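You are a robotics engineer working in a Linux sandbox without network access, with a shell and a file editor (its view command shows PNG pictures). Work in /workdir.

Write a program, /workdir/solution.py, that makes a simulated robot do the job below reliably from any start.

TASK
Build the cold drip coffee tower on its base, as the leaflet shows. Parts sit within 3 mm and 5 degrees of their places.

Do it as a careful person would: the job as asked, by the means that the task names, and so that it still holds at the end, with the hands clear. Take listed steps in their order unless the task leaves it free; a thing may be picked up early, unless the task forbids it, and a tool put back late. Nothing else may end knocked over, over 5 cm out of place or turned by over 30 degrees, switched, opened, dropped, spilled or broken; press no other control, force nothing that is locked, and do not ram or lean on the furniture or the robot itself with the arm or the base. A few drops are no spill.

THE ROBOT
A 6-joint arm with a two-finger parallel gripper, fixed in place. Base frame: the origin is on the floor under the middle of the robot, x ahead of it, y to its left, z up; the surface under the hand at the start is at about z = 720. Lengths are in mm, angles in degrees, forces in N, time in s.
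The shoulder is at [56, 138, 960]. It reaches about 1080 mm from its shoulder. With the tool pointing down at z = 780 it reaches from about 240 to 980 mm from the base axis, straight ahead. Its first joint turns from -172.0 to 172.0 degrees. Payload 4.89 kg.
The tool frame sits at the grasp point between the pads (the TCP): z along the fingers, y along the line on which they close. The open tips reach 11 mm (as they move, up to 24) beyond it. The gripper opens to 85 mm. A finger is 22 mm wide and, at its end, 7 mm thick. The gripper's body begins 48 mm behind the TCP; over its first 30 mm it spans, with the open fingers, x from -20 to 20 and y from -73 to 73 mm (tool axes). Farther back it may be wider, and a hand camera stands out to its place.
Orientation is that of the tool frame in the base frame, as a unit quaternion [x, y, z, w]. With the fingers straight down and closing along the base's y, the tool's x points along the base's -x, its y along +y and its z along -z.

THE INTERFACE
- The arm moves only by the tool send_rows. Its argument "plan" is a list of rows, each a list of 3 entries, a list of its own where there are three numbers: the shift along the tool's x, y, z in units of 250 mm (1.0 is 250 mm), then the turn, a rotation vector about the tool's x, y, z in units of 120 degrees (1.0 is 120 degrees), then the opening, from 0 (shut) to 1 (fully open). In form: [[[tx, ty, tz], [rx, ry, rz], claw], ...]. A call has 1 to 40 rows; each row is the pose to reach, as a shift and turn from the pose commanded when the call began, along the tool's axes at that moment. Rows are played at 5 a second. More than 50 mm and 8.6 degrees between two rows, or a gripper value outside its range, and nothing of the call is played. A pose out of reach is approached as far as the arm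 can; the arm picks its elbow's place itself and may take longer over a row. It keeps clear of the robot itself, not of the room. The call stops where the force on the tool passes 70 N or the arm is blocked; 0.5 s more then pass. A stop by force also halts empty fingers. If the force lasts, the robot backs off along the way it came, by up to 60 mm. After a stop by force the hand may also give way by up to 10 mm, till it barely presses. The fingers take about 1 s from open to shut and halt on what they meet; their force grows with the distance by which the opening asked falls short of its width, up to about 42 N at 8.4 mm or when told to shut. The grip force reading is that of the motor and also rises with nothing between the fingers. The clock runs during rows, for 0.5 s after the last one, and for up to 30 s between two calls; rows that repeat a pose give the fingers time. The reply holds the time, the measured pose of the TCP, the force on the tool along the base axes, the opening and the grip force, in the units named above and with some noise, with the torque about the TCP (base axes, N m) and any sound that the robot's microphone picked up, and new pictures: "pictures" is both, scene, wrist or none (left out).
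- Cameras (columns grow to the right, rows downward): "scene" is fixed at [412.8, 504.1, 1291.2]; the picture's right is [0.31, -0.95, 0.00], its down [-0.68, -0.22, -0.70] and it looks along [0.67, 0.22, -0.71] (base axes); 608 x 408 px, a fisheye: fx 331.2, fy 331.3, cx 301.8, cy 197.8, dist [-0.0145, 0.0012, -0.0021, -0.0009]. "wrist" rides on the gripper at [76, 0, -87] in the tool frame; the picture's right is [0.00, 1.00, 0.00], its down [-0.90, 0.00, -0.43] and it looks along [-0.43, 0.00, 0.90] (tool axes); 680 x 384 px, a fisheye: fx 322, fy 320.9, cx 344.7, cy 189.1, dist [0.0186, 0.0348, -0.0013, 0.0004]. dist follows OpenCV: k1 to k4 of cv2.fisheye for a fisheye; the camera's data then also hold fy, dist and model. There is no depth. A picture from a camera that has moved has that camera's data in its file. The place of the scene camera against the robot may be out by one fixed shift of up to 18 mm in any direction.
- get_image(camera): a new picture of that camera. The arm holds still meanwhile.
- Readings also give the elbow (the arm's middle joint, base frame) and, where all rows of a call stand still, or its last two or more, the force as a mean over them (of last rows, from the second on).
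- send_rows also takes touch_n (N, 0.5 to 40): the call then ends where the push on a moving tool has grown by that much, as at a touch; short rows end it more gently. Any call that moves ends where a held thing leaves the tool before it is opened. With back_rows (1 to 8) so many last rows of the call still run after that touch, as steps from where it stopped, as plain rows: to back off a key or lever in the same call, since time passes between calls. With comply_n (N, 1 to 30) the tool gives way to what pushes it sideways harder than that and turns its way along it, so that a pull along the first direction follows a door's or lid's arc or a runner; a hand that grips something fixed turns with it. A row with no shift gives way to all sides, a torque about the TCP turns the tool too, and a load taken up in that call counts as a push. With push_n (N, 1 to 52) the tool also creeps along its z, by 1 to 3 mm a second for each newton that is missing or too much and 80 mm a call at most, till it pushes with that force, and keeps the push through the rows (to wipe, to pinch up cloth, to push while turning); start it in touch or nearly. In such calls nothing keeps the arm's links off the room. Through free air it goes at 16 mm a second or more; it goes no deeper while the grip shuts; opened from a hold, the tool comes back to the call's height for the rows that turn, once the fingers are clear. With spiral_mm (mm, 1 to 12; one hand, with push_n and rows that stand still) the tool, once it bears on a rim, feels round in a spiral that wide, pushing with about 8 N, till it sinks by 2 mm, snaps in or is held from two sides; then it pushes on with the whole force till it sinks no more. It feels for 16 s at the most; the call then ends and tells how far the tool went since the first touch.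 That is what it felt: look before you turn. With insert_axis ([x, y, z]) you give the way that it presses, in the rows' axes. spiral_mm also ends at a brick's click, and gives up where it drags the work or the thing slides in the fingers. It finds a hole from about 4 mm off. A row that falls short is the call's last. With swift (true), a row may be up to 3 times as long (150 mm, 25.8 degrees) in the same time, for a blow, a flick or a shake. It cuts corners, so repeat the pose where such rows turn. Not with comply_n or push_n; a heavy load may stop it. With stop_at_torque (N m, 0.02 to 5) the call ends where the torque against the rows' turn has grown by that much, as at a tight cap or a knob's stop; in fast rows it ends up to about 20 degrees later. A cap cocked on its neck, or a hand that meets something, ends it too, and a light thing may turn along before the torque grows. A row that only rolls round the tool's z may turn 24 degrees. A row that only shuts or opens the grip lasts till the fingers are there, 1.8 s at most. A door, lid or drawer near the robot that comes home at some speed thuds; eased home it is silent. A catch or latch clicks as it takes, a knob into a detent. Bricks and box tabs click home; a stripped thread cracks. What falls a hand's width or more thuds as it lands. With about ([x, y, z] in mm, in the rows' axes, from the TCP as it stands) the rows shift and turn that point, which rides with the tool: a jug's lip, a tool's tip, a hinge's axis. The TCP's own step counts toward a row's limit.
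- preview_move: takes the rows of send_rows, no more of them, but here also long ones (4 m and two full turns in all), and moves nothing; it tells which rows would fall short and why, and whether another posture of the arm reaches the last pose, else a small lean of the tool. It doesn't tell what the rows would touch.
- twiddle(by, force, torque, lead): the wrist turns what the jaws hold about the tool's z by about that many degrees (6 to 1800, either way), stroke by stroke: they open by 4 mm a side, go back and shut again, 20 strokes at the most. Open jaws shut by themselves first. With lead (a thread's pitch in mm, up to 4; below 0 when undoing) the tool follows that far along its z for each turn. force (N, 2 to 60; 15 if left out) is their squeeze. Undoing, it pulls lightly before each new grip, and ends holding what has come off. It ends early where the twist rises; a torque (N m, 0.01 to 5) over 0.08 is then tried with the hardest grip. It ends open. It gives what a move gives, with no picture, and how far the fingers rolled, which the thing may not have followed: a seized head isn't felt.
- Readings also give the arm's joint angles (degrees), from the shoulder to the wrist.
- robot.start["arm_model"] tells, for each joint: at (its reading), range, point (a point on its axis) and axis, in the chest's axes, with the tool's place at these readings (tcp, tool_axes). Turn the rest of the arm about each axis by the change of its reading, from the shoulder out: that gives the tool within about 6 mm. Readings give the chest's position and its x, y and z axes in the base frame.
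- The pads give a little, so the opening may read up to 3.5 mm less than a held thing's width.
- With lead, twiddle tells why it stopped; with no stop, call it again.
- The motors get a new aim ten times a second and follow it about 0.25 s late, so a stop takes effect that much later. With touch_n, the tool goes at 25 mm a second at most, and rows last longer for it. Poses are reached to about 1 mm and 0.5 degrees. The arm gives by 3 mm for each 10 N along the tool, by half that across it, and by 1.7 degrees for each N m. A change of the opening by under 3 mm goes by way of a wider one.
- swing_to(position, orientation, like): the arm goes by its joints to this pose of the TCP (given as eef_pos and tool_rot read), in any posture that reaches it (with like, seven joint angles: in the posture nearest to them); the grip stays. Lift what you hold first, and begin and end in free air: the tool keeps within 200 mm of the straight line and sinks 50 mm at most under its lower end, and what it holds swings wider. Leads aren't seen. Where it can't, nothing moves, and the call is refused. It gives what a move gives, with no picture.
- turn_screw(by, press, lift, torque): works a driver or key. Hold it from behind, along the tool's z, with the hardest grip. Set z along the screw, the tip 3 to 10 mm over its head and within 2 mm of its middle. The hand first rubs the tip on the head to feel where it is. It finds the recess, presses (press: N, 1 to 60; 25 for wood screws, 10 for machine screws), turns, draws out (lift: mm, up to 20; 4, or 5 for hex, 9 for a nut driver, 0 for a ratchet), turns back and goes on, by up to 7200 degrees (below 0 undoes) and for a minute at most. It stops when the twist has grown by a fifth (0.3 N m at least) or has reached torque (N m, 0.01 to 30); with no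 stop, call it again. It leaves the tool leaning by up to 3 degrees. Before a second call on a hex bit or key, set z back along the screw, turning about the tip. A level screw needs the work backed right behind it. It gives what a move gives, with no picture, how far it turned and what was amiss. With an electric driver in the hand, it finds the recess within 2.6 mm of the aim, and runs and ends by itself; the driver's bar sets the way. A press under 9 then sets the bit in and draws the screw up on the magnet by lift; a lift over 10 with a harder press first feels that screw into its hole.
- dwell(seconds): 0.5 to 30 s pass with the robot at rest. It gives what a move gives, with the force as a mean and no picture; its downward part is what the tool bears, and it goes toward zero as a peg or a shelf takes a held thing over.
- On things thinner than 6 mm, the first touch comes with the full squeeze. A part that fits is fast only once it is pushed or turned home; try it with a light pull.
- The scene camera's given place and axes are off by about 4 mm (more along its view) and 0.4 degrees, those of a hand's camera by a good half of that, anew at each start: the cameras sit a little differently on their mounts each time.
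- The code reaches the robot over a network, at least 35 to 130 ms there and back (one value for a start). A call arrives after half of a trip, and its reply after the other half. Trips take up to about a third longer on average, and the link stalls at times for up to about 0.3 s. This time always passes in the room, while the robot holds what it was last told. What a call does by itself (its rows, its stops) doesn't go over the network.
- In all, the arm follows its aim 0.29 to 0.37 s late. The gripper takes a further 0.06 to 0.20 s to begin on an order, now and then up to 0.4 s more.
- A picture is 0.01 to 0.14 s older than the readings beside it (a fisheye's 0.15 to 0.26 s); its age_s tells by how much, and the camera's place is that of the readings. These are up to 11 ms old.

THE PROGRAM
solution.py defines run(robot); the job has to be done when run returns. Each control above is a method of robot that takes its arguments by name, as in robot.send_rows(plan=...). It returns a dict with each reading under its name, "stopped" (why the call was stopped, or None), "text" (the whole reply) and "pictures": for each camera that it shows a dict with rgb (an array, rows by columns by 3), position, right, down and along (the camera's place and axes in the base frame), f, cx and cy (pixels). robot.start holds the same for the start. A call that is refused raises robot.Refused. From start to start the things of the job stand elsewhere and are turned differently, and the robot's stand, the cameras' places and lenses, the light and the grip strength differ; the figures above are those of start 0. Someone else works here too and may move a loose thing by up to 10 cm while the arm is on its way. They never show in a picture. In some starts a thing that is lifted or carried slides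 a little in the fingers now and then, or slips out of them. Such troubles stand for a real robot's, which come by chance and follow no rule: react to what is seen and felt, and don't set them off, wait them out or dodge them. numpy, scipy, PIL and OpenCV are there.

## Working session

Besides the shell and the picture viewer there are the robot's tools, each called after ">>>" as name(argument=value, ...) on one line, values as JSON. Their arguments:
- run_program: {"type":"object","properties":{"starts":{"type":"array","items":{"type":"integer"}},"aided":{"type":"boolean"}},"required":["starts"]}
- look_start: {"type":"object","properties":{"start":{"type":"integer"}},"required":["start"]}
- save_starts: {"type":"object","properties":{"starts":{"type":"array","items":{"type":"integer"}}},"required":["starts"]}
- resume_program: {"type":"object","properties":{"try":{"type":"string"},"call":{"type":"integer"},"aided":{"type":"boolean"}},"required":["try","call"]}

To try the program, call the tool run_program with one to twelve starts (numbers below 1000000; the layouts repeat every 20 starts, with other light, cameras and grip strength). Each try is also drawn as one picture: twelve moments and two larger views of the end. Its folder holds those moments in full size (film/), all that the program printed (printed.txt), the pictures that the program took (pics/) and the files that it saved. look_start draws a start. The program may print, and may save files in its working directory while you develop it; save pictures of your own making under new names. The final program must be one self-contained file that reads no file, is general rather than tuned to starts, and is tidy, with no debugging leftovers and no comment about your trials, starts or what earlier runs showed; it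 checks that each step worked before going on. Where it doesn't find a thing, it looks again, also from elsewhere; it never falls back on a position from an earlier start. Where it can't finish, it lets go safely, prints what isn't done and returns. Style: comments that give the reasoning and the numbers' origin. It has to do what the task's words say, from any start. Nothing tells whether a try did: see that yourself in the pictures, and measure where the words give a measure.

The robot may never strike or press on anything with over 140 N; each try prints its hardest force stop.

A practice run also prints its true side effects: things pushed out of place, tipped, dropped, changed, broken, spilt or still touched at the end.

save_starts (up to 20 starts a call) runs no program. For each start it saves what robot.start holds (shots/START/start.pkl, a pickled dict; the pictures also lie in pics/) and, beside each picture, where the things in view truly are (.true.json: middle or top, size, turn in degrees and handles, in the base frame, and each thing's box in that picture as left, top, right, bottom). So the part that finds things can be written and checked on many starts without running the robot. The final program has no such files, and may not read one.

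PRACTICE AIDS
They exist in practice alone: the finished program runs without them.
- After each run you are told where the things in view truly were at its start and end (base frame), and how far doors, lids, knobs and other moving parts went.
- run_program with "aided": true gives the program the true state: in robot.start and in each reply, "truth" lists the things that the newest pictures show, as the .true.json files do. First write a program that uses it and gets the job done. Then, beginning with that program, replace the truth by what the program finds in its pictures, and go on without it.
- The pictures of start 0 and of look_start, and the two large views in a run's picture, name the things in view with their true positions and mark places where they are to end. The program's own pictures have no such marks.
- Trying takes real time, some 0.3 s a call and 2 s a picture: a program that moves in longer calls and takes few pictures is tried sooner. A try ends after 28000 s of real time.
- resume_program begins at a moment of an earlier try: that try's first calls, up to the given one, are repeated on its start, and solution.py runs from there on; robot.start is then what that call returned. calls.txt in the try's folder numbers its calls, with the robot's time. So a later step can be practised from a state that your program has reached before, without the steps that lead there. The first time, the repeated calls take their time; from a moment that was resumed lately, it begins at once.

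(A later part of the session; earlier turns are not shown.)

```bash
cd /workdir && cat src/d_arm.py
```

```text
# ---------------------------------------------------------------- the arm

# Link lengths from robot.start["arm_model"]: upper arm, forearm, the wrist's offset to the
# left of the arm's plane, the wrist's middle link, and from the last joint to the TCP.
UPPER_ARM, FOREARM, OFFSET, WRIST, HAND = 425, 392, 134, 100, 242
LINK_RADIUS = 48  # the wrist's housings measure about 42; the rest is margin
MAST = (-260, -55)  # from the shoulder: where preview_move finds the robot's body behind the elbow


def hand_spheres(width):
    """The hand as spheres (x, y, z, radius) in the tool frame; the fingers as bare points."""
    tip, pad = tip_reach(width), width / 2
    half = [(x, pad + out, tip - back, 0) for x in (-11, 0, 11)
            for out, back in ((0, 0), (7, 0), (0, 13), (11.5, 13), (11.5, 26), (11.5, 40))]
    half += [(x, pad + 19, tip - 55, 14) for x in (-5, 5)]
    half += [(0, 22, -70, 22), (0, 38 + width / 5, -70, 22)]
    middle = [(0, 0, -70, 22), (0, 0, -112, 46), (0, 0, -155, 48), (45, 0, -110, 28), (78, 0, -102, 32)]
    return np.array(half + [(x, -y, z, r) for x, y, z, r in half] + middle)


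class Arm:
    """Moves the hand, and tells where it has room to."""

    def __init__(self, robot):
        self.robot, self.reply = robot, robot.start
        self.aim = self.tool  # the pose last commanded, from which rows count
        self.opening = 85
        self.shoulder = np.add(robot.start['chest position'], robot.start['arm_model']['point'][0])

    @property
    def tool(self):
        return reading_pose(self.reply)

    @property
    def width(self):
        return self.reply['width']

    def plane(self, tool):
        """Heading of the arm's plane for this pose of the tool."""
        out = apply(tool, (0, 0, -HAND)) - self.shoulder
        return heading(out) - np.degrees(np.arcsin(OFFSET / max(np.hypot(*out[:2]), OFFSET)))

    def links(self, tool):
        """Points along wrist and forearm in the start's posture; None where that can't reach."""
        wrist, left = apply(tool, (0, 0, -HAND)), turn('z', self.plane(tool))[:, 1]
        back = np.cross(left, tool[:3, 2])
        bend = wrist + WRIST * unit(back)
        span = bend - OFFSET * left - self.shoulder
        length = np.linalg.norm(span)
        # Keep off the stretched and the folded elbow, the wrist's singularity and the roll's stop.
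        if (not 190 < length < UPPER_ARM + FOREARM - 8 or np.linalg.norm(back) < 0.35
                or np.hypot(*(wrist - self.shoulder)[:2]) < 230 or angle_between(back, tool[:3, 0]) > 166):
            return None
        along = (UPPER_ARM ** 2 - FOREARM ** 2 + length ** 2) / (2 * length)
        elbow = along * unit(span) + np.sqrt(UPPER_ARM ** 2 - along ** 2) * np.cross(unit(span), left)
        if np.linalg.norm((elbow + OFFSET * left)[:2] - MAST) < 118:
            return None
        joints = [apply(tool, (0, 0, 45 - HAND)), wrist, bend, self.shoulder + span, self.shoulder + elbow]
        return np.vstack([np.linspace(a, b, n) for a, b, n in zip(joints, joints[1:], (2, 3, 4, 9))])

    def room(self, tools, width, things, table, load=None):
        """The least gap to the things over these poses; load: points (tool frame) of what is held.
        The fingers' height over the table is the caller's care."""
        hand, spheres = hand_spheres(width), []
        if load is not None:
            hand = np.vstack([hand, np.c_[load, np.zeros(len(load))]])
        for tool in tools:
            links = self.links(tool)
            if links is None:
                return -np.inf
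            spheres += [np.c_[apply(tool, hand[:, :3]), hand[:, 3]], np.c_[links, np.full(len(links), LINK_RADIUS)]]
        centres, radii = np.split(np.vstack(spheres), [3], 1)
        gaps = [(centres[:, 2:] - radii - table)[radii > 0]]
        gaps += [thing.distance(centres) - radii[:, 0] for thing in things]
        return min(gap.min() for gap in gaps)

    def stance(self, tool):
        """A pose as distance, bearing and height from the shoulder, heading of the arm's plane,
        and the wrist's three turns from straight down; the last of these is the roll."""
        out, plane = tool[:3, 3] - self.shoulder, self.plane(tool)
        wrist = Rotation.from_matrix(turn('z', -plane) @ tool[:3, :3] @ down(0))
        return np.r_[np.hypot(*out[:2]), heading(out), out[2], plane, wrist.as_euler('YXZ', degrees=True)]

    def path(self, poses, step):
        """Poses along legs that are each eased in and out. The stance changes evenly, so the
        hand goes round the robot's body, and never through the roll's stop."""
        def unfold(stances):
            bearing = np.radians(stances[:, 1])
            places = np.c_[stances[:, 0] * np.cos(bearing), stances[:, 0] * np.sin(bearing), stances[:, 2]]
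            return places + self.shoulder, (Rotation.from_euler('z', stances[:, 3:4], degrees=True)
                                            * Rotation.from_euler('YXZ', stances[:, 4:], degrees=True)
                                            * Rotation.from_matrix(down(0)))

        result, stances = [], [self.stance(p) for p in poses]
        for a, b in zip(stances, stances[1:]):
            places, axes = unfold(np.linspace(a, b, 11))
            tenth = max(np.linalg.norm(np.diff(places, axis=0), axis=1).max() / step,
                        np.degrees((axes[:-1].inv() * axes[1:]).magnitude().max()) / 8.3)  # 8.6 are allowed
            t = np.linspace(0, 1, int(15 * tenth) + 2)[1:]  # easing makes the middle 1.5 times as fast
            places, axes = unfold(a + np.outer(t * t * (3 - 2 * t), b - a))
            result += map(pose, places, axes.as_matrix())
        return result

    def rows(self, poses):
        rows, last = [], np.zeros(3)
        for change in inverse(self.aim) @ poses:
            vector = rotvec(change)
            # Past half a turn, the rotation vector has to go on the way it came.
            last = min(vector, vector - 360 * unit(vector), key=lambda v: np.linalg.norm(v - last))
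            rows.append([(change[:3, 3] / 250).tolist(), (last / 120).tolist(), min(self.opening / 85, 1.0)])
        return rows

    def reaches(self, poses):
        """Whether the robot itself finds the way through these poses within its reach."""
        way = self.path([self.aim, *poses], 48)
        rows = self.rows(way[::-(len(way) // 40 + 1)][::-1])
        return 'every row is in reach' in self.robot.preview_move(plan=rows)['text']

    def send(self, poses, **options):
        self.reply = self.robot.send_rows(plan=self.rows(poses), **options)
        self.aim = self.tool if self.reply['stopped'] else poses[-1]
        return not self.reply['stopped']

    def play(self, poses):
        """Send poses in calls of 40 rows and less than half a turn; False if one was stopped."""
        while poses:
            turned = [np.linalg.norm(rotvec(inverse(self.aim) @ p)) > 160 for p in poses[:40]]
            count = turned.index(True) if any(turned) else len(turned)
            if not self.send(poses[:count]):
                return False
            poses = poses[count:]
        return True

    def move(self, *poses, step=48):
        """Go through these poses. False if the arm was stopped or the last one isn't reached."""
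        for _ in range(3):
            if not self.play(self.path([self.aim, *poses], step)):
                return False
            if self.error() > 2.5:
                self.send([self.aim])  # it may not have come to rest yet
            if self.error() < 3:
                # Each move lands up to 1 mm off at random, so a small miss is only partly believed.
                miss = inverse(self.aim) @ self.tool
                self.aim = self.aim @ pose(miss[:3, 3] / 2, spin(rotvec(miss) / 3))
                return True
            note('MISS', self.error())  # DEV
            self.aim, poses = self.tool, poses[-1:]
        return False

    def error(self):
        """How far the tool is from its aim; a degree counts as 2 mm."""
        miss = inverse(self.aim) @ self.tool
        return max(np.linalg.norm(miss[:3, 3]), 2 * np.linalg.norm(rotvec(miss)))

    def feel(self, goal, force=3, step=4):
        """Go toward the goal in short steps; True if something stopped the tool on the way."""
        start, way = self.aim, inverse(self.aim) @ goal
        length = np.linalg.norm(way[:3, 3])

        def at(share):
            return start @ pose(way[:3, 3] * share, spin(rotvec(way) * share))

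        count = min(int(length / step) + 1, 40)
        if self.send([at((k + 1) / count) for k in range(count)], touch_n=force):
            return False
        # After a touch the commanded pose lies on the line, as far along as the tool got.
        self.aim = at((inverse(start) @ self.tool)[:3, 3] @ way[:3, 3] / length ** 2)
        return True

    def grip(self, opening):
        self.opening = opening
        self.send([self.aim] * 2)

    def picture(self):
        """A picture with the arm at rest: it is older than the readings that go with it."""
        for _ in range(3):
            before = self.tool
            self.send([self.aim], pictures='wrist')
            if np.linalg.norm(self.tool[:3, 3] - before[:3, 3]) < 1:
                break
        return self.reply
```

```bash
cd /workdir && sed -n 1,420p src/e_task.py
```

```text
# ---------------------------------------------------------------- how things rest

POSTS = (PALE_POST, DARK_POST)
PEGGED = (*POSTS, VALVE)  # these stand on a pin or in a hole, where they may lean
# The two circles (height on the axis, radius) that a part rolls on when it lies on its side.
ROLLS_ON = {VALVE: ((26, 9.8), (74, 7.3)), SPREADER: ((3, 21.8), (39, 4.8)),
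            PALE_POST: ((0, 8.3), (88, 8.3)), DARK_POST: ((0, 8.3), (100, 8.3)),
            GLASS: ((0, 28.5), (66, 28.5)), CHAMBER: ((14, 26), (76, 26)), RESERVOIR: ((13, 31), (74, 31))}
# These two are top-heavy on their spouts, and may come to lean on spout and shoulder.
LEANS_ON = {CHAMBER: [((0, 16.4), (14, 26))], RESERVOIR: [((0, 16.4), (12.5, 31))]}


def standing(place):
    return place[2, 2] > np.cos(np.radians(25))


def centred(shape, place):
    """The same way of resting, with the thing's middle over the origin."""
    return shifted(place, -apply(place, shape.middle()) * (1, 1, 0))


def lying(shape, circles, levels):
    """A part on its side with its axis toward x and two of its circles resting at these levels."""
    (z1, r1), (z2, r2) = circles
    slope = np.arctan((r2 - r1) / (z2 - z1)) + np.arcsin((levels[1] - levels[0]) / (z2 - z1))
    height = levels[0] + r1 * np.cos(slope) - z1 * np.sin(slope)
    return centred(shape, pose(height * UP, turn('y', 90 - np.degrees(slope))))


def rests(shape, table):
    """The ways in which a loose thing may rest, the usual one first. Either end of the valve or
    a post may lie on the rack, and a post may reach up to the rack's pins or the base too."""
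    feet = {DECK: (RAIL_TOP, 0), VALVE: (), PALE_POST: (RACK_TOP, 0), DARK_POST: (RACK_TOP, 0)}.get(shape, (0,))
    levels = table + np.array([0] + [RACK_TOP] * (shape in PEGGED) + [BASE_TOP] * (shape in POSTS))
    return ([pose((table + z) * UP) for z in feet]
            + [lying(shape, ROLLS_ON[shape], pair) for pair in product(levels, repeat=2) if shape in ROLLS_ON]
            + [lying(shape, circles, (table, table)) for circles in LEANS_ON.get(shape, ())])


def turns(shape, rest):
    """The turns about the vertical that make a resting thing look different."""
    if shape in (BASE, DECK, RACK):
        return np.arange(-90, 90, 2)
    if shape is FULL_RACK:
        return np.arange(0, 360, 1.5)
    return np.arange(0, 360, 6) if shape is PUMP or not standing(rest) else (0,)


def footing(shape, place):
    """The frame that a resting thing turns and tips about: at its foot, or its lowest point."""
    if standing(place):
        return pose(place[:3, 3])
    points = apply(place, shape.hull())
    return pose(points[points[:, 2].argmin()], turn('z', heading(place[:3, 2])))


def around(part, reach):
    """A window of the worktop round a part."""
    x, y = part.middle()[:2]
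    return x - reach, y - reach, x + reach, y + reach


# ---------------------------------------------------------------- grips and seats

# width: what the pads close on. tip: height of the fingertips on the standing part.
# bite: how far above the fingertips the hold's middle lies.
Grip = namedtuple('Grip', 'width tip bite')
GRIPS = {GLASS: Grip(56.6, 38, 14), CORK: Grip(58.6, 5.5, 5), CHAMBER: Grip(51.6, 48, 14),
         SPREADER: Grip(9.4, 22, 9), RESERVOIR: Grip(62, 46, 14), LID: Grip(18, 14.5, 7),
         VALVE: Grip(14.5, 61.5, 7), PALE_POST: Grip(17, 62, 13), DARK_POST: Grip(17, 72, 14),
         # A deck is wider than the hand opens: one finger goes into its middle hole, where its
         # corners bear 13.5 from the centre, and the other onto a long side, 52.5 from it.
         DECK: Grip(39, -4, 9)}
YAWS = np.arange(0, 360, 15)
OVER_TABLE = 1  # the fingertips' height when they take what lies flat
HOVER = 105  # from this far above a grip, the camera has the part in the middle of its picture


def lying_grip(part, width, along, yaw, pitch, aside=0):
    """The tool with its pads on a lying part's axis, so far along it, and their lowest corner
    just over the table. At a yaw of 0 the camera looks from the part's foot to its top."""
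    middle = apply(part.pose, along * UP)
    depth = min(middle[2] - part.hull()[:, 2].min() - OVER_TABLE, 12)
    sin, cos = np.sin(np.radians(abs(pitch))), np.cos(np.radians(pitch))
    across = min(depth / (sin + 1e-9), 22) / 2  # 22: a finger's width
    contact = (aside - np.sign(pitch) * (11 - across), 0, tip_reach(width) - (depth - across * sin) / cos)
    return pose(middle, down(heading(part.pose[:3, 2]) + yaw, pitch)) @ pose(np.negative(contact))


def grips(part, table):
    """Ways to take a part that is to be set upright, best first: each a width, and poses of
    the tool that hold the part alike."""
    width, tip, bite = GRIPS[part.shape]
    if not standing(part.pose):
        # The fingers lean toward the part's foot, so the hand leans as far to stand it up.
        # A yaw of 0 shows the camera the part's side, the other one only its top.
        for yaw, pitch in (0, 45), (0, 35), (0, 62), (180, -45), (180, -35):
            yield width, [lying_grip(part, width, tip + bite, yaw, pitch)]
        return
    tip = max(tip, table + OVER_TABLE - part.pose[2, 3])
    for pitch in (0, -8, 8, -16, 16, -26, 26, -38, 38):
        lean = np.radians(abs(pitch))
        height = tip + bite * np.cos(lean) + 11 * np.sin(lean)  # 11: half a finger
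        for side in ((33, -33) if part.shape is DECK else (0,)):
            tool = pose((0, side, height), down(0, pitch)) @ pose((0, 0, bite - tip_reach(width)))
            yield width, [part.pose @ pose(rotation=turn('z', yaw)) @ tool
                          for yaw in ((0, 180) if part.shape is DECK else YAWS)]


def flat_grips(part):
    """Ways to take a lying part that stays lying: across it, or else by its two ends."""
    (width, tip, bite), length = GRIPS[part.shape], part.shape.height()
    ways = [(width, tip + bite, 0, 0)]
    if part.shape in POSTS:
        ways = [(width, along, 0, 0) for along in (50, 75, 25, 12)]
    if part.shape is VALVE:
        ways += [(9.4, 11, 0, 0)] + [(length, length / 2, 90, aside) for aside in (0, 4, -4)]  # 9.4: its needle
    for pitch, (width, along, yaw, aside), flip in product((0, -20, 20, -35, 35), ways, (0, 180)):
        if not (pitch and aside):
            yield width, [lying_grip(part, width, along, yaw + flip, pitch, aside)]


class Seat:
    """Where a part belongs: at a point of another part, or on the shoulders of four posts."""

    def __init__(self, supports, point):
        self.supports, self.point = supports, point
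        self.entry = supports[0].shape.height() - point[2]  # how deep the part goes in

    @property
    def pose(self):
        points = np.array([apply(thing.pose, self.point) for thing in self.supports])
        if len(points) == 1:
            return pose(points[0])
        spokes = (points - points.mean(0))[:, :2] @ (1, 1j)
        yaw = np.angle(spokes @ np.conj(np.array(CORNERS) @ (1, 1j)), deg=True)
        return pose(points.mean(0), turn('z', yaw))

    def tools(self, hold):
        """The poses of the tool that put a part, held like this, on the seat."""
        yaws = YAWS if len(self.supports) == 1 else (0, 180)
        return [self.pose @ pose(rotation=turn('z', yaw)) @ inverse(hold) for yaw in yaws]

    def touched(self):
        """The support that the hand may come as near to as the part's grip brings it."""
        return self.supports if len(self.supports) == 1 else []


class Spot:
    """A place to leave a part at for a while: on the table, or where it was taken from."""
    supports, entry = (), 14  # as deep as the rack's pins go

    def __init__(self, shape, place):
        self.pose, self.yaws = place, YAWS if len(turns(shape, place)) == 1 else (0,)

    def tools(self, hold):
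        return [self.pose @ pose(rotation=turn('z', yaw)) @ inverse(hold) for yaw in self.yaws]

    def touched(self):
        return []


# room: the least gap to other things, at the part and at its seat.
Plan = namedtuple('Plan', 'room tool width opening')


class Stuck(Exception):
    """The job can't go on."""


class Setback(Stuck):
    """A step went wrong in a way that another try may mend."""


class Lost(Setback):
    """A part is not where it was thought to be."""


# ---------------------------------------------------------------- the job

WORKTOP = (120, -220, 1080, 820)  # the part of the table that the arm reaches
LOOSE = (CORK, SPREADER, CHAMBER, RESERVOIR, GLASS, LID, VALVE)
# Agreements: the bare table gives up to 0.2, a part in plain sight 0.5 to 0.85.
FAINT, LIKELY, SURE = 0.2, 0.3, 0.42


class Builder:
    def __init__(self, robot):
        self.arm, self.camera = Arm(robot), Camera(robot.start)
        self.table = 720.0  # as the task gives it, until the fingers have felt it
        self.base = self.rack = self.socket = self.rails = None
        self.fixtures, self.loose, self.built, self.first_views = [], [], [], []
        # The part in the hand, its pose in the tool frame, its width there, and where it came from.
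        self.held = self.hold = self.width = self.origin = None

    def things(self, *apart_from):
        return [t for t in self.fixtures + self.loose + self.built if t not in apart_from]

    # ---- moving

    def room(self, tools):
        load = None if self.held is None else apply(self.hold, self.held.shape.hull())
        return self.arm.room(tools, max(self.arm.width, self.arm.opening), self.things(self.held), self.table, load)

    def raised(self, tool, level):
        """The pose lifted to this level, and moved in or out as far as the arm's reach asks."""
        tool = shifted(tool, (level - tool[2, 3]) * UP)
        inward = unit((self.arm.shoulder - tool[:3, 3]) * (1, 1, 0))
        options = (shifted(tool, pull * inward) for pull in sorted(range(-200, 300, 25), key=abs))
        return next((t for t in options if self.arm.links(t) is not None), tool)

    def check_grip(self):
        """Shut fingers close further as soon as the part has left them."""
        if self.held is not None:
            self.held.pose = self.arm.tool @ self.hold
            if abs(self.arm.width - self.width + 1) > 5:
                self.held = None
                raise Lost('it slipped out of the fingers')

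    def go(self, *poses, step=48):
        arrived = self.arm.move(*poses, step=step)
        self.check_grip()
        if not arrived:
            raise Setback(f"the arm did not get there ({self.arm.reply['stopped'] or 'out of reach'})")

    def travel(self, goal):
        """Go to a pose in free air, by the lowest way that keeps clear of everything."""
        def reached(way):  # the arm may stand just outside the reach that its model allows
            return list(dropwhile(lambda t: self.arm.links(t) is None, self.arm.path([start, *way], 40))) or way

        start = self.arm.aim
        # A way needs no more room than its ends have, but it never leads into anything.
        wanted = min(20, self.room(reached([start, goal])[:1]) - 1, max(self.room([goal]) - 1, 0))
        level, tight = max(start[2, 3], goal[2, 3]), []
        for rise in (None, 0, 35, 70, 110, 160, 220, 290):
            way = [goal] if rise is None else [self.raised(start, level + rise), self.raised(goal, level + rise), goal]
            gap = self.room(reached(way))
            if gap < max(wanted, 0):
                tight.append((gap, way))
            elif self.arm.reaches(way):
                return self.go(*way)
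        for gap, way in sorted(tight, key=lambda entry: -entry[0]):
            if gap > min(wanted, 0) and self.arm.reaches(way):
                return self.go(*way)
        raise Setback('the arm has no free way')

    def rise(self, height):
        """Straight up, and gently for the first 25 mm."""
        start = self.arm.aim
        self.go(*[shifted(start, h * UP) for h in (25, height) if h <= height], step=25)

    def back_off(self):
        """Draw the empty hand up out of whatever it is in, and open it."""
        for _ in range(5):
            if self.arm.room([self.arm.aim], 85, self.things(), self.table) > 10:
                break
            self.arm.move(shifted(self.arm.aim, 30 * UP), step=25)
        self.arm.grip(85)

    def look(self):
        reply = self.arm.picture()
        self.check_grip()
        view = View(self.camera, reply, self.things())
        save_view(self, view, reply)  # DEV
        return view

    def look_from(self, tool):
        """A view from this pose, or from as little above it as the things round it allow."""
        options = (self.raised(tool, tool[2, 3] + rise) for rise in range(0, 300, 20))
        self.travel(next((t for t in options if self.room([t]) > 15), tool))
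        return self.look()

    def look_down(self, thing, height, yaws):
        """Views with the hand so high over a thing, turned from straight ahead by these angles."""
        point = np.r_[thing.middle()[:2], thing.hull()[:, 2].min() + height]
        ahead = self.arm.plane(pose(point, down(0)))
        return [self.look_from(pose(point, down(ahead + yaw))) for yaw in yaws]

    # ---- finding

    def survey(self, turned):
        """Views of the whole worktop from two arcs, 380 mm above it."""
        self.arm.opening, views = 85, []
        for radius, bearing in (400, 0), (400, 36), (400, 68), (690, 57), (690, 36), (690, 15), (690, -6):
            eye = self.arm.shoulder * (1, 1, 0) + turn('z', bearing + turned) @ (radius, 0, self.table + 380)
            axes = down(bearing + turned, 10)
            views.append(self.look_from(pose(eye - axes @ self.camera.mount[:3, 3], axes)))
        return views

    def candidates(self, chart, shape, ways=None, apart_from=()):
        """Places in the chart's window that look like the shape resting in one of these ways,
        by default its usual one. Gives (agreement, pose), best first."""
        found, views = [], chart.views
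        for rest in ways or rests(shape, self.table)[:1]:
            yaws, lies = turns(shape, rest), not standing(rest)
            # Without colours to go by, what lies looks much the same turned round, and much like
            # any straight edge: each sector of turns has its say, and all four sides must show.
            plain = lies and not shape.marks
            spread = (2, 2, 2 * (plain and shape in POSTS and len(views) > 1), 0, 2 * lies, 3 * (len(yaws) > 1))
            for sector in np.array_split(yaws, 6 if plain else 1):
                for place in chart.matches(shape, rest, sector, 3 if plain else 8):
                    frame = footing(shape, place)
                    start = search(views, shape, place, {0: (-4, 4, 2), 1: (-4, 4, 2)}, frame, apart_from) if plain else None
                    place = refine(views, shape, place, spread, frame, start, apart_from)
                    scores = [judge(views, shape, place, apart_from) for judge in (agreement, all_round)[:1 + plain]]
                    found.append((np.mean(scores), place))
        return sorted(found, key=lambda entry: -entry[0])

    def taken(self, shape, place, apart_from=()):
        """Whether another known thing stands at this place."""
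        if standing(place):
            core, others = place[:3, 3] + np.outer(np.arange(3, 40, 6), UP), self.things(self.rails, *apart_from)
            others = [t for t in others if not (t is self.rack and shape in POSTS)]  # its pins go into them
        else:
            core, others = apply(place, np.outer(np.arange(3, shape.height(), 3), UP)), self.things(*apart_from)
        return any(t.distance(core).min() < 1 for t in others)

    def take_stock(self):
        """Find everything, with more views from elsewhere as long as something is missing."""
        for turned in (0, -12, 12):
            with suppress(Setback):
                views = self.survey(turned)
                self.first_views = self.first_views or views[:]
                if self.find_kit(views) and self.calibrate(views) and self.find_kit(views):
                    break
        else:
            raise Stuck('the base, the decks and the rack were not all found')
        views += self.sort_posts()
        # The valve may hide behind the posts; it lies too low to be in the way, so it can wait.
        if self.find_loose(views) - {VALVE}:
            views += self.survey(turned + 8)
            self.find_loose(views)
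        for score, place in self.candidates(Chart(views, around(self.rack, 260), 1.5, 50), PUMP):
            if score > LIKELY and not self.taken(PUMP, place):
                self.fixtures.append(Thing(PUMP, place))
                note('pump', score, apply(inverse(self.rack.pose), place[:3, 3])[:2])  # DEV
        self.measure(self.base, self.look_down(self.base, 125, (90, -90)))

    def find_kit(self, views):
        """Enter the base, the decks and the posts, with what holds them and the leaflets behind."""
        for view in views:
            view.screen([])
        chart = Chart(views, WORKTOP, 2, 130)
        found = [entry for shape, count in ((BASE, 1), (FULL_RACK, 1), (DECK, 2))
                 for entry in self.candidates(chart, shape)[:count]]
        note('kit', np.array([score for score, _ in found]) * 100)  # DEV
        if len(found) < 4 or min(score for score, _ in found) < LIKELY:
            return False
        base, rack, *decks = (place for _, place in found)
        # The decks lie in a row on two rails, and the leaflet leans back 28 degrees behind them.
        middle = (decks[0][:3, 3] + decks[1][:3, 3]) / 2
        row = pose((*middle[:2], self.table), decks[0][:3, :3])
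        if row[:3, 1] @ (middle - self.arm.shoulder) < 0:
            row = row @ pose(rotation=turn('z', 180))
        foot = row @ pose((0, 68, 0))
        sheets = foot @ pose(rotation=turn('x', -28))
        change = search(views, LEAFLETS, sheets, {0: (-90, 90, 4), 1: (-30, 30, 2.5), 5: (-8, 8, 1)}, foot)
        note('leaflet', change, agreement(views, LEAFLETS, nudged(sheets, change, foot)))  # DEV
        self.base, self.rack, self.rails = Thing(BASE, base), Thing(RACK, rack), Thing(RAILS, row)
        self.socket = Thing(SOCKET, rack @ pose((*RACK_SOCKET, 0)))
        self.fixtures = [self.socket, self.rack, self.rails, Thing(LEAFLETS, nudged(sheets, change, foot))]
        self.loose = [Thing(DECK, place) for place in decks]
        self.loose += [Thing(DARK_POST, rack @ pose((*slot, RACK_TOP))) for slot in RACK_SLOTS]
        self.built = [self.base]
        for view in views:
            view.screen(self.things())
        return True

    def find_loose(self, views):
        """Enter the small parts, the clearest first; gives the shapes that were not found."""
        self.loose = [t for t in self.loose if t.shape not in LOOSE]
        chart, missing = Chart(views, WORKTOP, 2, 90), set(LOOSE)
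        found = [(score, shape, place) for shape in LOOSE for score, place in self.candidates(chart, shape)]
        for score, shape, place in sorted(found, key=lambda entry: -entry[0]):
            if shape in missing and score > LIKELY and not self.taken(shape, place):
                self.loose.append(Thing(shape, place))
                missing.remove(shape)
                note('found', shape.name, score, place[:2, 3], true_of(self, self.loose[-1], place))  # DEV
        return missing

    def calibrate(self, views):
        """The camera's mount is a few mm out, the fits less than one. Views of a deck from three
        sides and two heights show by how much, once the fingers have felt how high it lies.
        False if the views can't be brought to agree."""
        decks = [t for t in self.loose if t.shape is DECK]
        deck = min(decks, key=lambda t: np.linalg.norm(t.pose[:3, 3] - self.arm.shoulder))
        close = [self.look_down(deck, height, [yaw])[0]
                 for yaw, height in ((-120, 150), (-120, 70), (0, 70), (0, 150), (120, 150), (120, 70))]
        tips = [deck.pose @ pose((0, 0, DECK.height() + tip_reach(85)), down(yaw)) for yaw in (90, -90)]
        tool = self.best_of(tips, 85, [deck])[1]
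        self.travel(shifted(tool, 35 * UP))
        felt = self.arm.feel(shifted(tool, -15 * UP))
        error = self.arm.tool[2, 3] - tool[2, 3]
        self.rise(50)
        note('table', error, felt)  # DEV
        if not felt:
            return False
        if abs(error) > 1.5:  # a touch tells the height to about 1 mm
            self.table += error
            for thing in self.things():
                thing.pose = shifted(thing.pose, error * UP)
        calibrate(self.camera, views + close, decks)
        note('calib', self.camera.error, min(agreement([view], DECK, deck.pose, [deck]) for view in close))  # DEV
        return all(agreement([view], DECK, deck.pose, [deck]) > FAINT for view in close)

    def sort_posts(self):
        """Tell the four pale posts from the dark ones by their shoulders, which are 12 mm lower."""
        views = self.look_down(self.rack, 175, (100, 0, -100))
        self.measure(self.rack, views)
        self.socket.pose = self.rack.pose @ pose((*RACK_SOCKET, 0))
        posts = [t for t in self.loose if t.shape in POSTS]
        for post, slot in zip(posts, RACK_SLOTS):
            post.pose = self.rack.pose @ pose((*slot, RACK_TOP))
        paleness = [agreement(views, PALE_POST, t.pose, [t]) - agreement(views, DARK_POST, t.pose, [t]) for t in posts]
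        for k in np.argsort(paleness)[4:]:
            posts[k].shape = PALE_POST
        note('posts', np.sort(paleness) * 100)  # DEV
        return views
```

```bash
cd /workdir && sed -n 421,810p src/e_task.py
```

```text
    def measure(self, thing, views, least=SURE):
        """Fit a thing closely; False, and no change, if the pictures don't show it there."""
        leans = thing.shape in PEGGED and standing(thing.pose)
        tips, spins = leans or not standing(thing.pose), len(turns(thing.shape, thing.pose)) > 1
        grid = {k: (-4, 4, 1) for k in (0, 1)} | {k: (-8, 8, 2) for k in (3, 4) if leans}
        score, fit = follow(views, thing, thing.pose, footing(thing.shape, thing.pose),
                            (1, 1, 0, 0.2 * leans, 0.2 * tips, spins), (1.5, 1.5, 0, 3 * leans, 3 * tips, 2 * spins), grid)
        note_fit(self, views, thing, fit, score)  # DEV
        if score >= SURE:
            thing.pose = fit
        return score >= least

    def spot(self, part, views, reach, ways):
        """Find a part within reach of its last place, resting in one of these ways."""
        for score, place in self.candidates(Chart(views, around(part, reach), 1, 90), part.shape, ways, [part]):
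            if not self.taken(part.shape, place, [part]):
                note('spot', part.shape.name, score, place[:3, 3], 'tilt', angle_between(place[:3, 2], UP), true_of(self, part, place))  # DEV
                keep(views[-1], part, place, 'spot')  # DEV
                if score > LIKELY + 0.05:
                    part.pose = place
                    return True
                break
        return False

    def racked(self):
        """The rack and all that stands on it."""
        parts = [t for t in self.loose if t.shape in PEGGED and standing(t.pose)]
        return [self.rack, self.socket] + [t for t in parts if self.rack.distance(t.pose[None, :3, 3])[0] < 3]

    def relocate(self, thing):
        """Find the tower or the rack that a thing belongs to again, in case it was moved."""
        group = self.built if thing in self.built else self.racked()
        board = [t for t in group if t.shape in (BASE, DECK, RACK)][-1]
        views = self.look_down(board, 220, (70, -70))
        chart = Chart(views, around(board, 125), 1.5, 130)
        score, place = max(self.candidates(chart, board.shape, [centred(board.shape, board.pose)], group),
                           key=lambda entry: entry[0], default=(0, None))
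        note('RELOCATE', board.shape.name, score, None if place is None else delta(board.pose, place, board.pose))  # DEV
        if score < SURE:
            raise Setback(f'the {board.shape.name} is not seen')
        move = place @ inverse(board.pose)
        for member in group:
            member.pose = move @ member.pose
        for view in views:
            view.screen(self.things())
        return views

    def guesses(self, part):
        """Places where a lost part may be: round its last one, and then wherever the worktop
        shows something like it that was not there at first."""
        shape, known = part.shape, [t for t in self.things() if t.shape not in (RACK, LEAFLETS)]
        for turned in (None, 0, -12, 12):
            if turned is None:
                chart = Chart(self.look_down(part, 260, (-70, 70)), around(part, 200), 1.5, 90)
            else:
                chart = Chart(self.survey(turned), WORKTOP, 2.5, 90)
                for view, earlier in zip(chart.views, self.first_views):
                    view.keep_news(earlier, known, self.table)
            found = self.candidates(chart, shape, rests(shape, self.table))
            note('guesses', turned, [(round(float(s), 2), apply(p, shape.middle()).round().tolist()) for s, p in found if not self.taken(shape, p)][:3], truth_now(part))  # DEV
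            least = LIKELY if turned is None else FAINT
            yield from islice((place for score, place in found if score > least and not self.taken(shape, place)), 4)

    def seek(self, part):
        """Find a lost part, by a close look from two sides at each likely place."""
        if part in self.racked() and self.measure(part, self.relocate(part)):
            return
        ways, tried = rests(part.shape, self.table), []
        part.pose = shifted(ways[0], part.middle() * (1, 1, 0))
        self.loose.remove(part)
        try:
            for place in self.guesses(part):
                part.pose = place
                if all(np.linalg.norm(part.middle() - middle) > 30 for middle in tried):
                    tried.append(part.middle())
                    if self.spot(part, self.look_down(part, 170, (-60, 60)), 40, ways):
                        return
        finally:
            self.loose.append(part)
        raise Stuck(f'the {part.shape.name} is nowhere to be seen')

    # ---- taking

    def best_of(self, tools, width, apart_from=()):
        """Of poses to come down on, the one with most room, as (room, pose). 12 mm are room
        enough; then the one with the wrist nearest to the middle of its roll is best."""
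        tools = sorted(tools, key=lambda t: abs(self.arm.stance(t)[6]))
        best = (-np.inf, tools[0])
        for tool in tools:
            way = [shifted(tool, height * UP) for height in (0, 20, 50, HOVER)]
            gap = self.arm.room(way, width, self.things(*apart_from), self.table)
            if gap > best[0] + 1:
                best = gap, tool
            if gap >= 12:
                break
        return best

    def plan(self, part, seat):
        """The first way to take a part that has 5 mm of room both there and at its seat, or
        else the one that has most."""
        best = Plan(0, None, None, None)
        ways = grips(part, self.table) if standing(seat.pose) else flat_grips(part)
        for (width, tools), spare in product(ways, (16, 8)):
            opening = min(width + spare, 85)
            gap, tool = self.best_of(tools, opening, [part])
            if gap > best.room + 0.5:
                gap = min(gap, self.best_of(seat.tools(inverse(tool) @ part.pose), width + 7, [part, *seat.touched()])[0])
                if gap > best.room + 0.5:
                    best = Plan(gap, tool, width, opening)
            if best.room >= 5:
                break
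        return best

    def find_again(self, part, views):
        """Whether a part is still there, or as near as someone may have moved it."""
        if part in self.racked() or standing(part.pose) and part.pose[2, 3] > self.table + RAIL_TOP + 1:
            return self.measure(part, views)
        if standing(part.pose) or part.shape is VALVE:
            ways = [rest for rest in rests(part.shape, self.table) if standing(rest) == standing(part.pose)]
            return self.spot(part, views, 125, ways)
        return self.spot(part, views, 20, [centred(part.shape, part.pose)])  # two views have told how it lies

    def approach(self, part, seat):
        """Bring the open fingers just above the part; gives the plan to grip it by."""
        for _ in range(5):
            plan = self.plan(part, seat)
            if plan.tool is None:
                raise Lost('the hand has no room to take it there')
            relative = inverse(part.pose) @ plan.tool
            note('take', part.shape.name, part.pose[:3, 3], 'yaw,pitch', ypr(plan.tool), 'open', plan.opening, 'room', plan.room)  # DEV
            self.arm.opening = 85
            self.travel(shifted(plan.tool, HOVER * UP))
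            views = [self.look()]
            if not self.find_again(part, views):
                raise Lost('it is not where it was')
            if np.abs(apply(part.pose @ relative, (0, 0, -60)) - apply(plan.tool, (0, 0, -60))).max() > 5:
                continue
            # Look again from just above it: that is more exact, and it may have been moved.
            above = part.hull()[:, 2].max() + 14 - apply(plan.tool, (0, 0, tip_reach(plan.opening)))[2]
            self.arm.opening = plan.opening
            self.go(shifted(part.pose @ relative, above * UP), step=30)
            views.append(self.look())
            if self.measure(part, views[1:], least=LIKELY) and self.measure(part, views):
                self.go(shifted(part.pose @ relative, above * UP))
                return plan._replace(tool=part.pose @ relative)
            self.go(shifted(plan.tool, HOVER * UP))
        raise Lost('it is not seen clearly')

    def take(self, part, seat):
        _, tool, width, opening = self.approach(part, seat)
        if self.arm.feel(tool) and self.arm.tool[2, 3] > tool[2, 3] + 2:
            self.rise(HOVER)
            raise Setback('the fingers met something')
        at = self.arm.tool
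        self.arm.grip(0)
        note('grip', self.arm.width, self.arm.reply['grip_force'], 'miss', (inverse(at) @ tool)[:3, 3], 'F', self.arm.reply['contact_force'])  # DEV
        if not width - 5 < self.arm.width < width + 2:
            self.arm.grip(opening)
            self.rise(HOVER)
            raise Lost('the fingers did not close on it')
        # The pads centre the part between them, and a deck's hole centres it on the finger too.
        miss = (inverse(at) @ tool)[:3, 3] * (part.shape is not DECK, 0, 1)
        self.held, self.hold, self.width, self.origin = part, pose(miss) @ inverse(tool) @ part.pose, width, part.pose
        self.rise(HOVER)

    # ---- placing

    def check_hold(self):
        """Look how the part sits in the fingers, where it may have slid; gives the view."""
        view, part = self.look(), self.held
        pads = view.tool @ pose((0, 0, tip_reach(self.width) - GRIPS[part.shape].bite))
        wide = part.shape is DECK
        score, place = follow([view], part, view.tool @ self.hold, pads,
                              (0.5, 0.4 + wide, 0.3, 0.3, 0.5, wide), (1.5, 0.4 + wide, 4, 0.5 + 2 * wide, 4, 2 * wide),
                              {0: (-6, 6, 1), 2: (-3, 14, 1), 4: (-16, 16, 2)})
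        note('hold', score, delta(view.tool @ self.hold, place, pads), 'w', self.arm.width, true_of(self, part, place))  # DEV
        keep(view, part, place, 'hold')  # DEV
        if score >= LIKELY:
            self.hold = inverse(view.tool) @ place
        return view

    def viewpoint(self, goal, seat):
        """A pose near the seat from which the camera sees it past the part in the hand."""
        ahead, aside = unit(-goal[:3, 0] * (1, 1, 0)), goal[:3, 1]
        options = []
        for lift, forward, side in product((45, 90), (0, 35, 70), (0, 70, -70, 115, -115)):
            tool = shifted(goal, (seat.entry + lift) * UP + forward * ahead + side * aside)
            screens = [t for t in self.things(self.held) if not t.shape.clear] + [Thing(self.held.shape, tool @ self.hold)]
            sight = Sight(self.camera, tool, self.arm.width, screens)
            seen = sum(len(sight.edges(t.shape, t.pose, [t])[0]) for t in seat.supports)
            options.append((seen / np.sqrt(np.linalg.norm(sight.eye[:3, 3] - seat.pose[:3, 3])), tool))
        options.sort(key=lambda entry: -entry[0])
        return next((tool for _, tool in options if self.room([tool]) > 15), shifted(goal, HOVER * UP))

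    def insert(self, goal, seat, tries):
        """Lower the part to the goal. Where it lands on a rim, lift it and try the likeliest
        spot beside that one: chamfers and play catch about 1.2 mm, the aim is good to 0.8."""
        def caught(offset):
            return np.exp(-(np.linalg.norm(spots - offset, axis=1) / 1.2) ** 4)

        # A harder push helps a pin along its chamfer. The shallow plugs of the cork and the lid
        # have none, and would only be tilted in the fingers; the hard table is met slowly too.
        entry = seat.entry
        pushes = ((3, 4), (8, 4)) if seat.supports and entry > 8 else ((3, 1.2),)
        spots = np.array(list(product(np.linspace(-4, 4, 21), np.linspace(-4, 4, 21), [0])))
        belief = np.exp(-np.linalg.norm(spots, axis=1) / 0.8)
        for _ in range(tries):
            offset = max(spots, key=lambda spot: belief @ caught(spot))
            self.go(shifted(goal, offset + (entry + 5) * UP), step=15)
            for force, step in pushes:
                felt = self.arm.feel(shifted(goal, offset - 6 * UP), force, step)
                self.check_grip()
                miss = self.arm.tool[:3, 3] - goal[:3, 3]
                note('down', force, offset[:2], 'short', miss[2], 'at', miss[:2], 'F', self.arm.reply['contact_force'], felt)  # DEV
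                if miss[2] < 1:
                    break
            if felt and miss[2] < min(entry / 2, 4):
                return True
            belief *= 1 - 0.85 * caught(miss * (1, 1, 0))
            self.go(shifted(goal, offset + (entry + 5) * UP), step=15)
        return False

    def release(self):
        """Open just enough, and draw the hand straight up."""
        self.held = None
        self.arm.grip(min(self.width + 7, 85))
        self.rise(HOVER - 15)
        self.arm.grip(85)

    def put(self, seat):
        """Set the part in the hand on a seat or a spot, and let go."""
        part = self.held
        for tries in (3, 6, 9):
            gap, goal = self.best_of(seat.tools(self.hold), self.width + 7, [part, *seat.touched()])
            note('put', gap, ypr(goal))  # DEV
            if gap < 0:
                raise Setback('the hand has no room to set it down')
            turned = inverse(seat.pose) @ goal @ self.hold
            if seat.supports:
                self.travel(self.viewpoint(goal, seat))
                view = self.check_hold()
                if not any([self.measure(support, [view], LIKELY) for support in seat.supports]):
                    self.relocate(seat.supports[0])
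            self.travel(shifted(seat.pose @ turned @ inverse(self.hold), (seat.entry + 22) * UP))
            self.check_hold()
            if self.insert(seat.pose @ turned @ inverse(self.hold), seat, tries):
                part.pose = seat.pose @ turned
                return self.release()
            self.rise(25)
        raise Setback('it does not go in')

    def inspect(self, part, seat):
        """Measure a part on its seat from two sides, which tells its height too."""
        part.pose, spins = seat.pose, part.shape is DECK
        views, tool = [self.look()], self.arm.aim
        yaw = wrap(heading(tool[:3, 1]) - 90 - self.arm.plane(tool))
        views += self.look_down(part, tool[2, 3] - seat.pose[2, 3], [yaw - np.copysign(110, yaw)])
        score, fit = follow(views, part, seat.pose, seat.pose, (1, 1, 0, 0.2, 0.2, spins), (1.5, 1.5, 3, 3, 3, 2 * spins),
                            {0: (-4, 4, 1), 1: (-4, 4, 1), 2: (0, 8, 2)})
        note('inspect', part.shape.name, score, delta(seat.pose, fit, pose(seat.pose[:3, 3])), STATE['follow'], true_of(self, part, fit))  # DEV
        keep(views[0], part, fit, 'inspect'), keep(views[1], part, fit, 'inspect')  # DEV
        if score < LIKELY:
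            raise Lost('it is not seen on its seat')
        part.pose = fit
        if np.linalg.norm(fit[:3, 3] - seat.pose[:3, 3]) > 3 or angle_between(fit[:3, 2], UP) > 5:
            raise Setback('it does not sit right')

    # ---- standing up what lies

    def clearings(self, part):
        """Points on the table before the rails with plenty of room round them, the nearest first."""
        points = [apply(self.rails.pose, (x, y, 0)) for x in range(-300, 151, 75) for y in range(-420, -119, 75)]
        points = [p for p in points if min(t.distance(p[None] + 8 * UP)[0] for t in self.things(part)) > 85]
        return sorted(points, key=lambda point: np.linalg.norm(point - part.middle()))

    def lay_aside(self, part):
        """Move a lying part that is hemmed in to where the hand can take it to stand it up."""
        flat = lying(part.shape, ROLLS_ON[part.shape], (0, 0))
        for point, yaw in product(self.clearings(part), sorted(wrap(YAWS[::3]), key=abs)):
            there = Thing(part.shape, pose(point, turn('z', heading(part.pose[:3, 2]) + yaw)) @ flat)
            if any(self.best_of(tools, width + 16, [part])[0] >= 12 for width, tools in grips(there, self.table)):
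                spot = Spot(part.shape, there.pose)
                if self.plan(part, spot).tool is not None:
                    self.take(part, spot)
                    return self.put(spot)

    def stand_up(self, part):
        """Stand a lying part up with the hand leaning, to take it anew from straight above:
        the valve in the rack's socket, a post on a free pin, anything else on the table."""
        if part.shape is VALVE:
            stands = [Seat([self.socket], (0, 0, SOCKET.height() - 25))]  # 25: up to its collar
        elif part.shape in POSTS:
            stands = [Seat([self.rack], (*slot, RACK_TOP)) for slot in RACK_SLOTS]
            stands = [seat for seat in stands if not self.taken(part.shape, seat.pose, [part, self.rack])]
        else:
            stands = [Spot(part.shape, pose(point)) for point in self.clearings(part)]
        if all(self.plan(part, stand).room < 5 for stand in stands[:4]):
            self.lay_aside(part)
        if not stands:
            raise Stuck(f'there is no room to stand the {part.shape.name} up')
        stand = max(stands[:4], key=lambda stand: min(self.plan(part, stand).room, 5))
        self.take(part, stand)
        self.put(stand)

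    # ---- building

    def next_part(self, shape):
        """Of like parts, the one that the growing tower would hem in most goes first."""
        def room(part):
            tools = next(grips(part, self.table))[1]
            return max(self.arm.room([tool], 85, [Thing(TOWER, self.base.pose)], -np.inf) for tool in tools)

        if not any(t.shape is shape for t in self.loose):
            self.loose.append(Thing(shape, pose(self.socket.pose[:3, 3] - 50 * UP)))
            self.seek(self.loose[-1])
        return min((t for t in self.loose if t.shape is shape), key=room)

    def fit(self, shape, seat):
        """Bring a part to its seat, with new tries after setbacks."""
        part, lost, arrived = self.next_part(shape), False, False
        for _ in range(20):
            try:
                if self.held is not None:
                    self.put(Spot(shape, self.origin))
                elif arrived:  # also when it slipped just over the seat: it may have dropped in
                    self.inspect(part, seat)
                    self.loose.remove(part)
                    self.built.append(part)
                    return part
                elif lost:
                    self.seek(part)
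                    lost = False
                elif not standing(part.pose):
                    self.stand_up(part)
                else:
                    self.take(part, seat)
                    self.put(seat)
            except Setback as setback:
                print(f'{shape.name}: {setback}; trying again')
                note('SETBACK', shape.name, setback)  # DEV
                lost = lost or isinstance(setback, Lost)
                if self.held is None:
                    self.back_off()
            arrived = not arrived and apart(part.pose, seat.pose) < 10
        raise Stuck(f'the {shape.name} could not be fitted')

    def build(self):
        """The leaflet's steps. Each seat is where the part's foot comes to lie on its support."""
        self.take_stock()
        base = self.base
        glass = self.fit(GLASS, Seat([base], (0, 0, RECESS_FLOOR)))
        self.fit(CORK, Seat([glass], (0, 0, 66 - 6.7)))  # its plug goes into the glass
        pale = [self.fit(PALE_POST, Seat([base], (*corner, BASE_TOP))) for corner in CORNERS]
        deck = self.fit(DECK, Seat(pale, (0, 0, 88)))
        chamber = self.fit(CHAMBER, Seat([deck], (0, 0, 10 - 14)))  # its spout goes through the deck
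        self.fit(SPREADER, Seat([chamber], (0, 0, 49)))  # on the coffee
        dark = [self.fit(DARK_POST, Seat([post], (0, 0, 88 + 10))) for post in pale]  # on the deck
        deck = self.fit(DECK, Seat(dark, (0, 0, 100)))
        reservoir = self.fit(RESERVOIR, Seat([deck], (0, 0, 10 - 12)))
        self.fit(VALVE, Seat([reservoir], (0, 0, 17 - 25)))  # its collar on the reservoir's floor
        self.fit(LID, Seat([reservoir], (0, 0, 74 - 6)))

    def withdraw(self):
        """Leave the hand empty and clear of everything. What it holds goes back to where it
        came from, or else straight down till it rests."""
        with suppress(Stuck):
            if self.held is not None:
                self.put(Spot(self.held.shape, self.origin))
        with suppress(Stuck):
            if self.held is not None:
                any(self.arm.feel(shifted(self.arm.aim, -150 * UP)) for _ in range(3))
                self.release()
        self.back_off()


STEPS = (['catch glass', 'cork ring'] + 4 * ['pale post'] + ['lower deck', 'coffee chamber', 'drip spreader']
         + 4 * ['dark post'] + ['upper deck', 'reservoir', 'valve', 'lid'])


def run(robot):
    builder = Builder(robot)
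    try:
        builder.build()
        print('The tower is built.')
    except (Stuck, robot.Refused) as problem:
        print(f"Stopped: {problem}. Not fitted: {', '.join(STEPS[len(builder.built[1:]):])}.")
    with suppress(robot.Refused):
        builder.withdraw()
```

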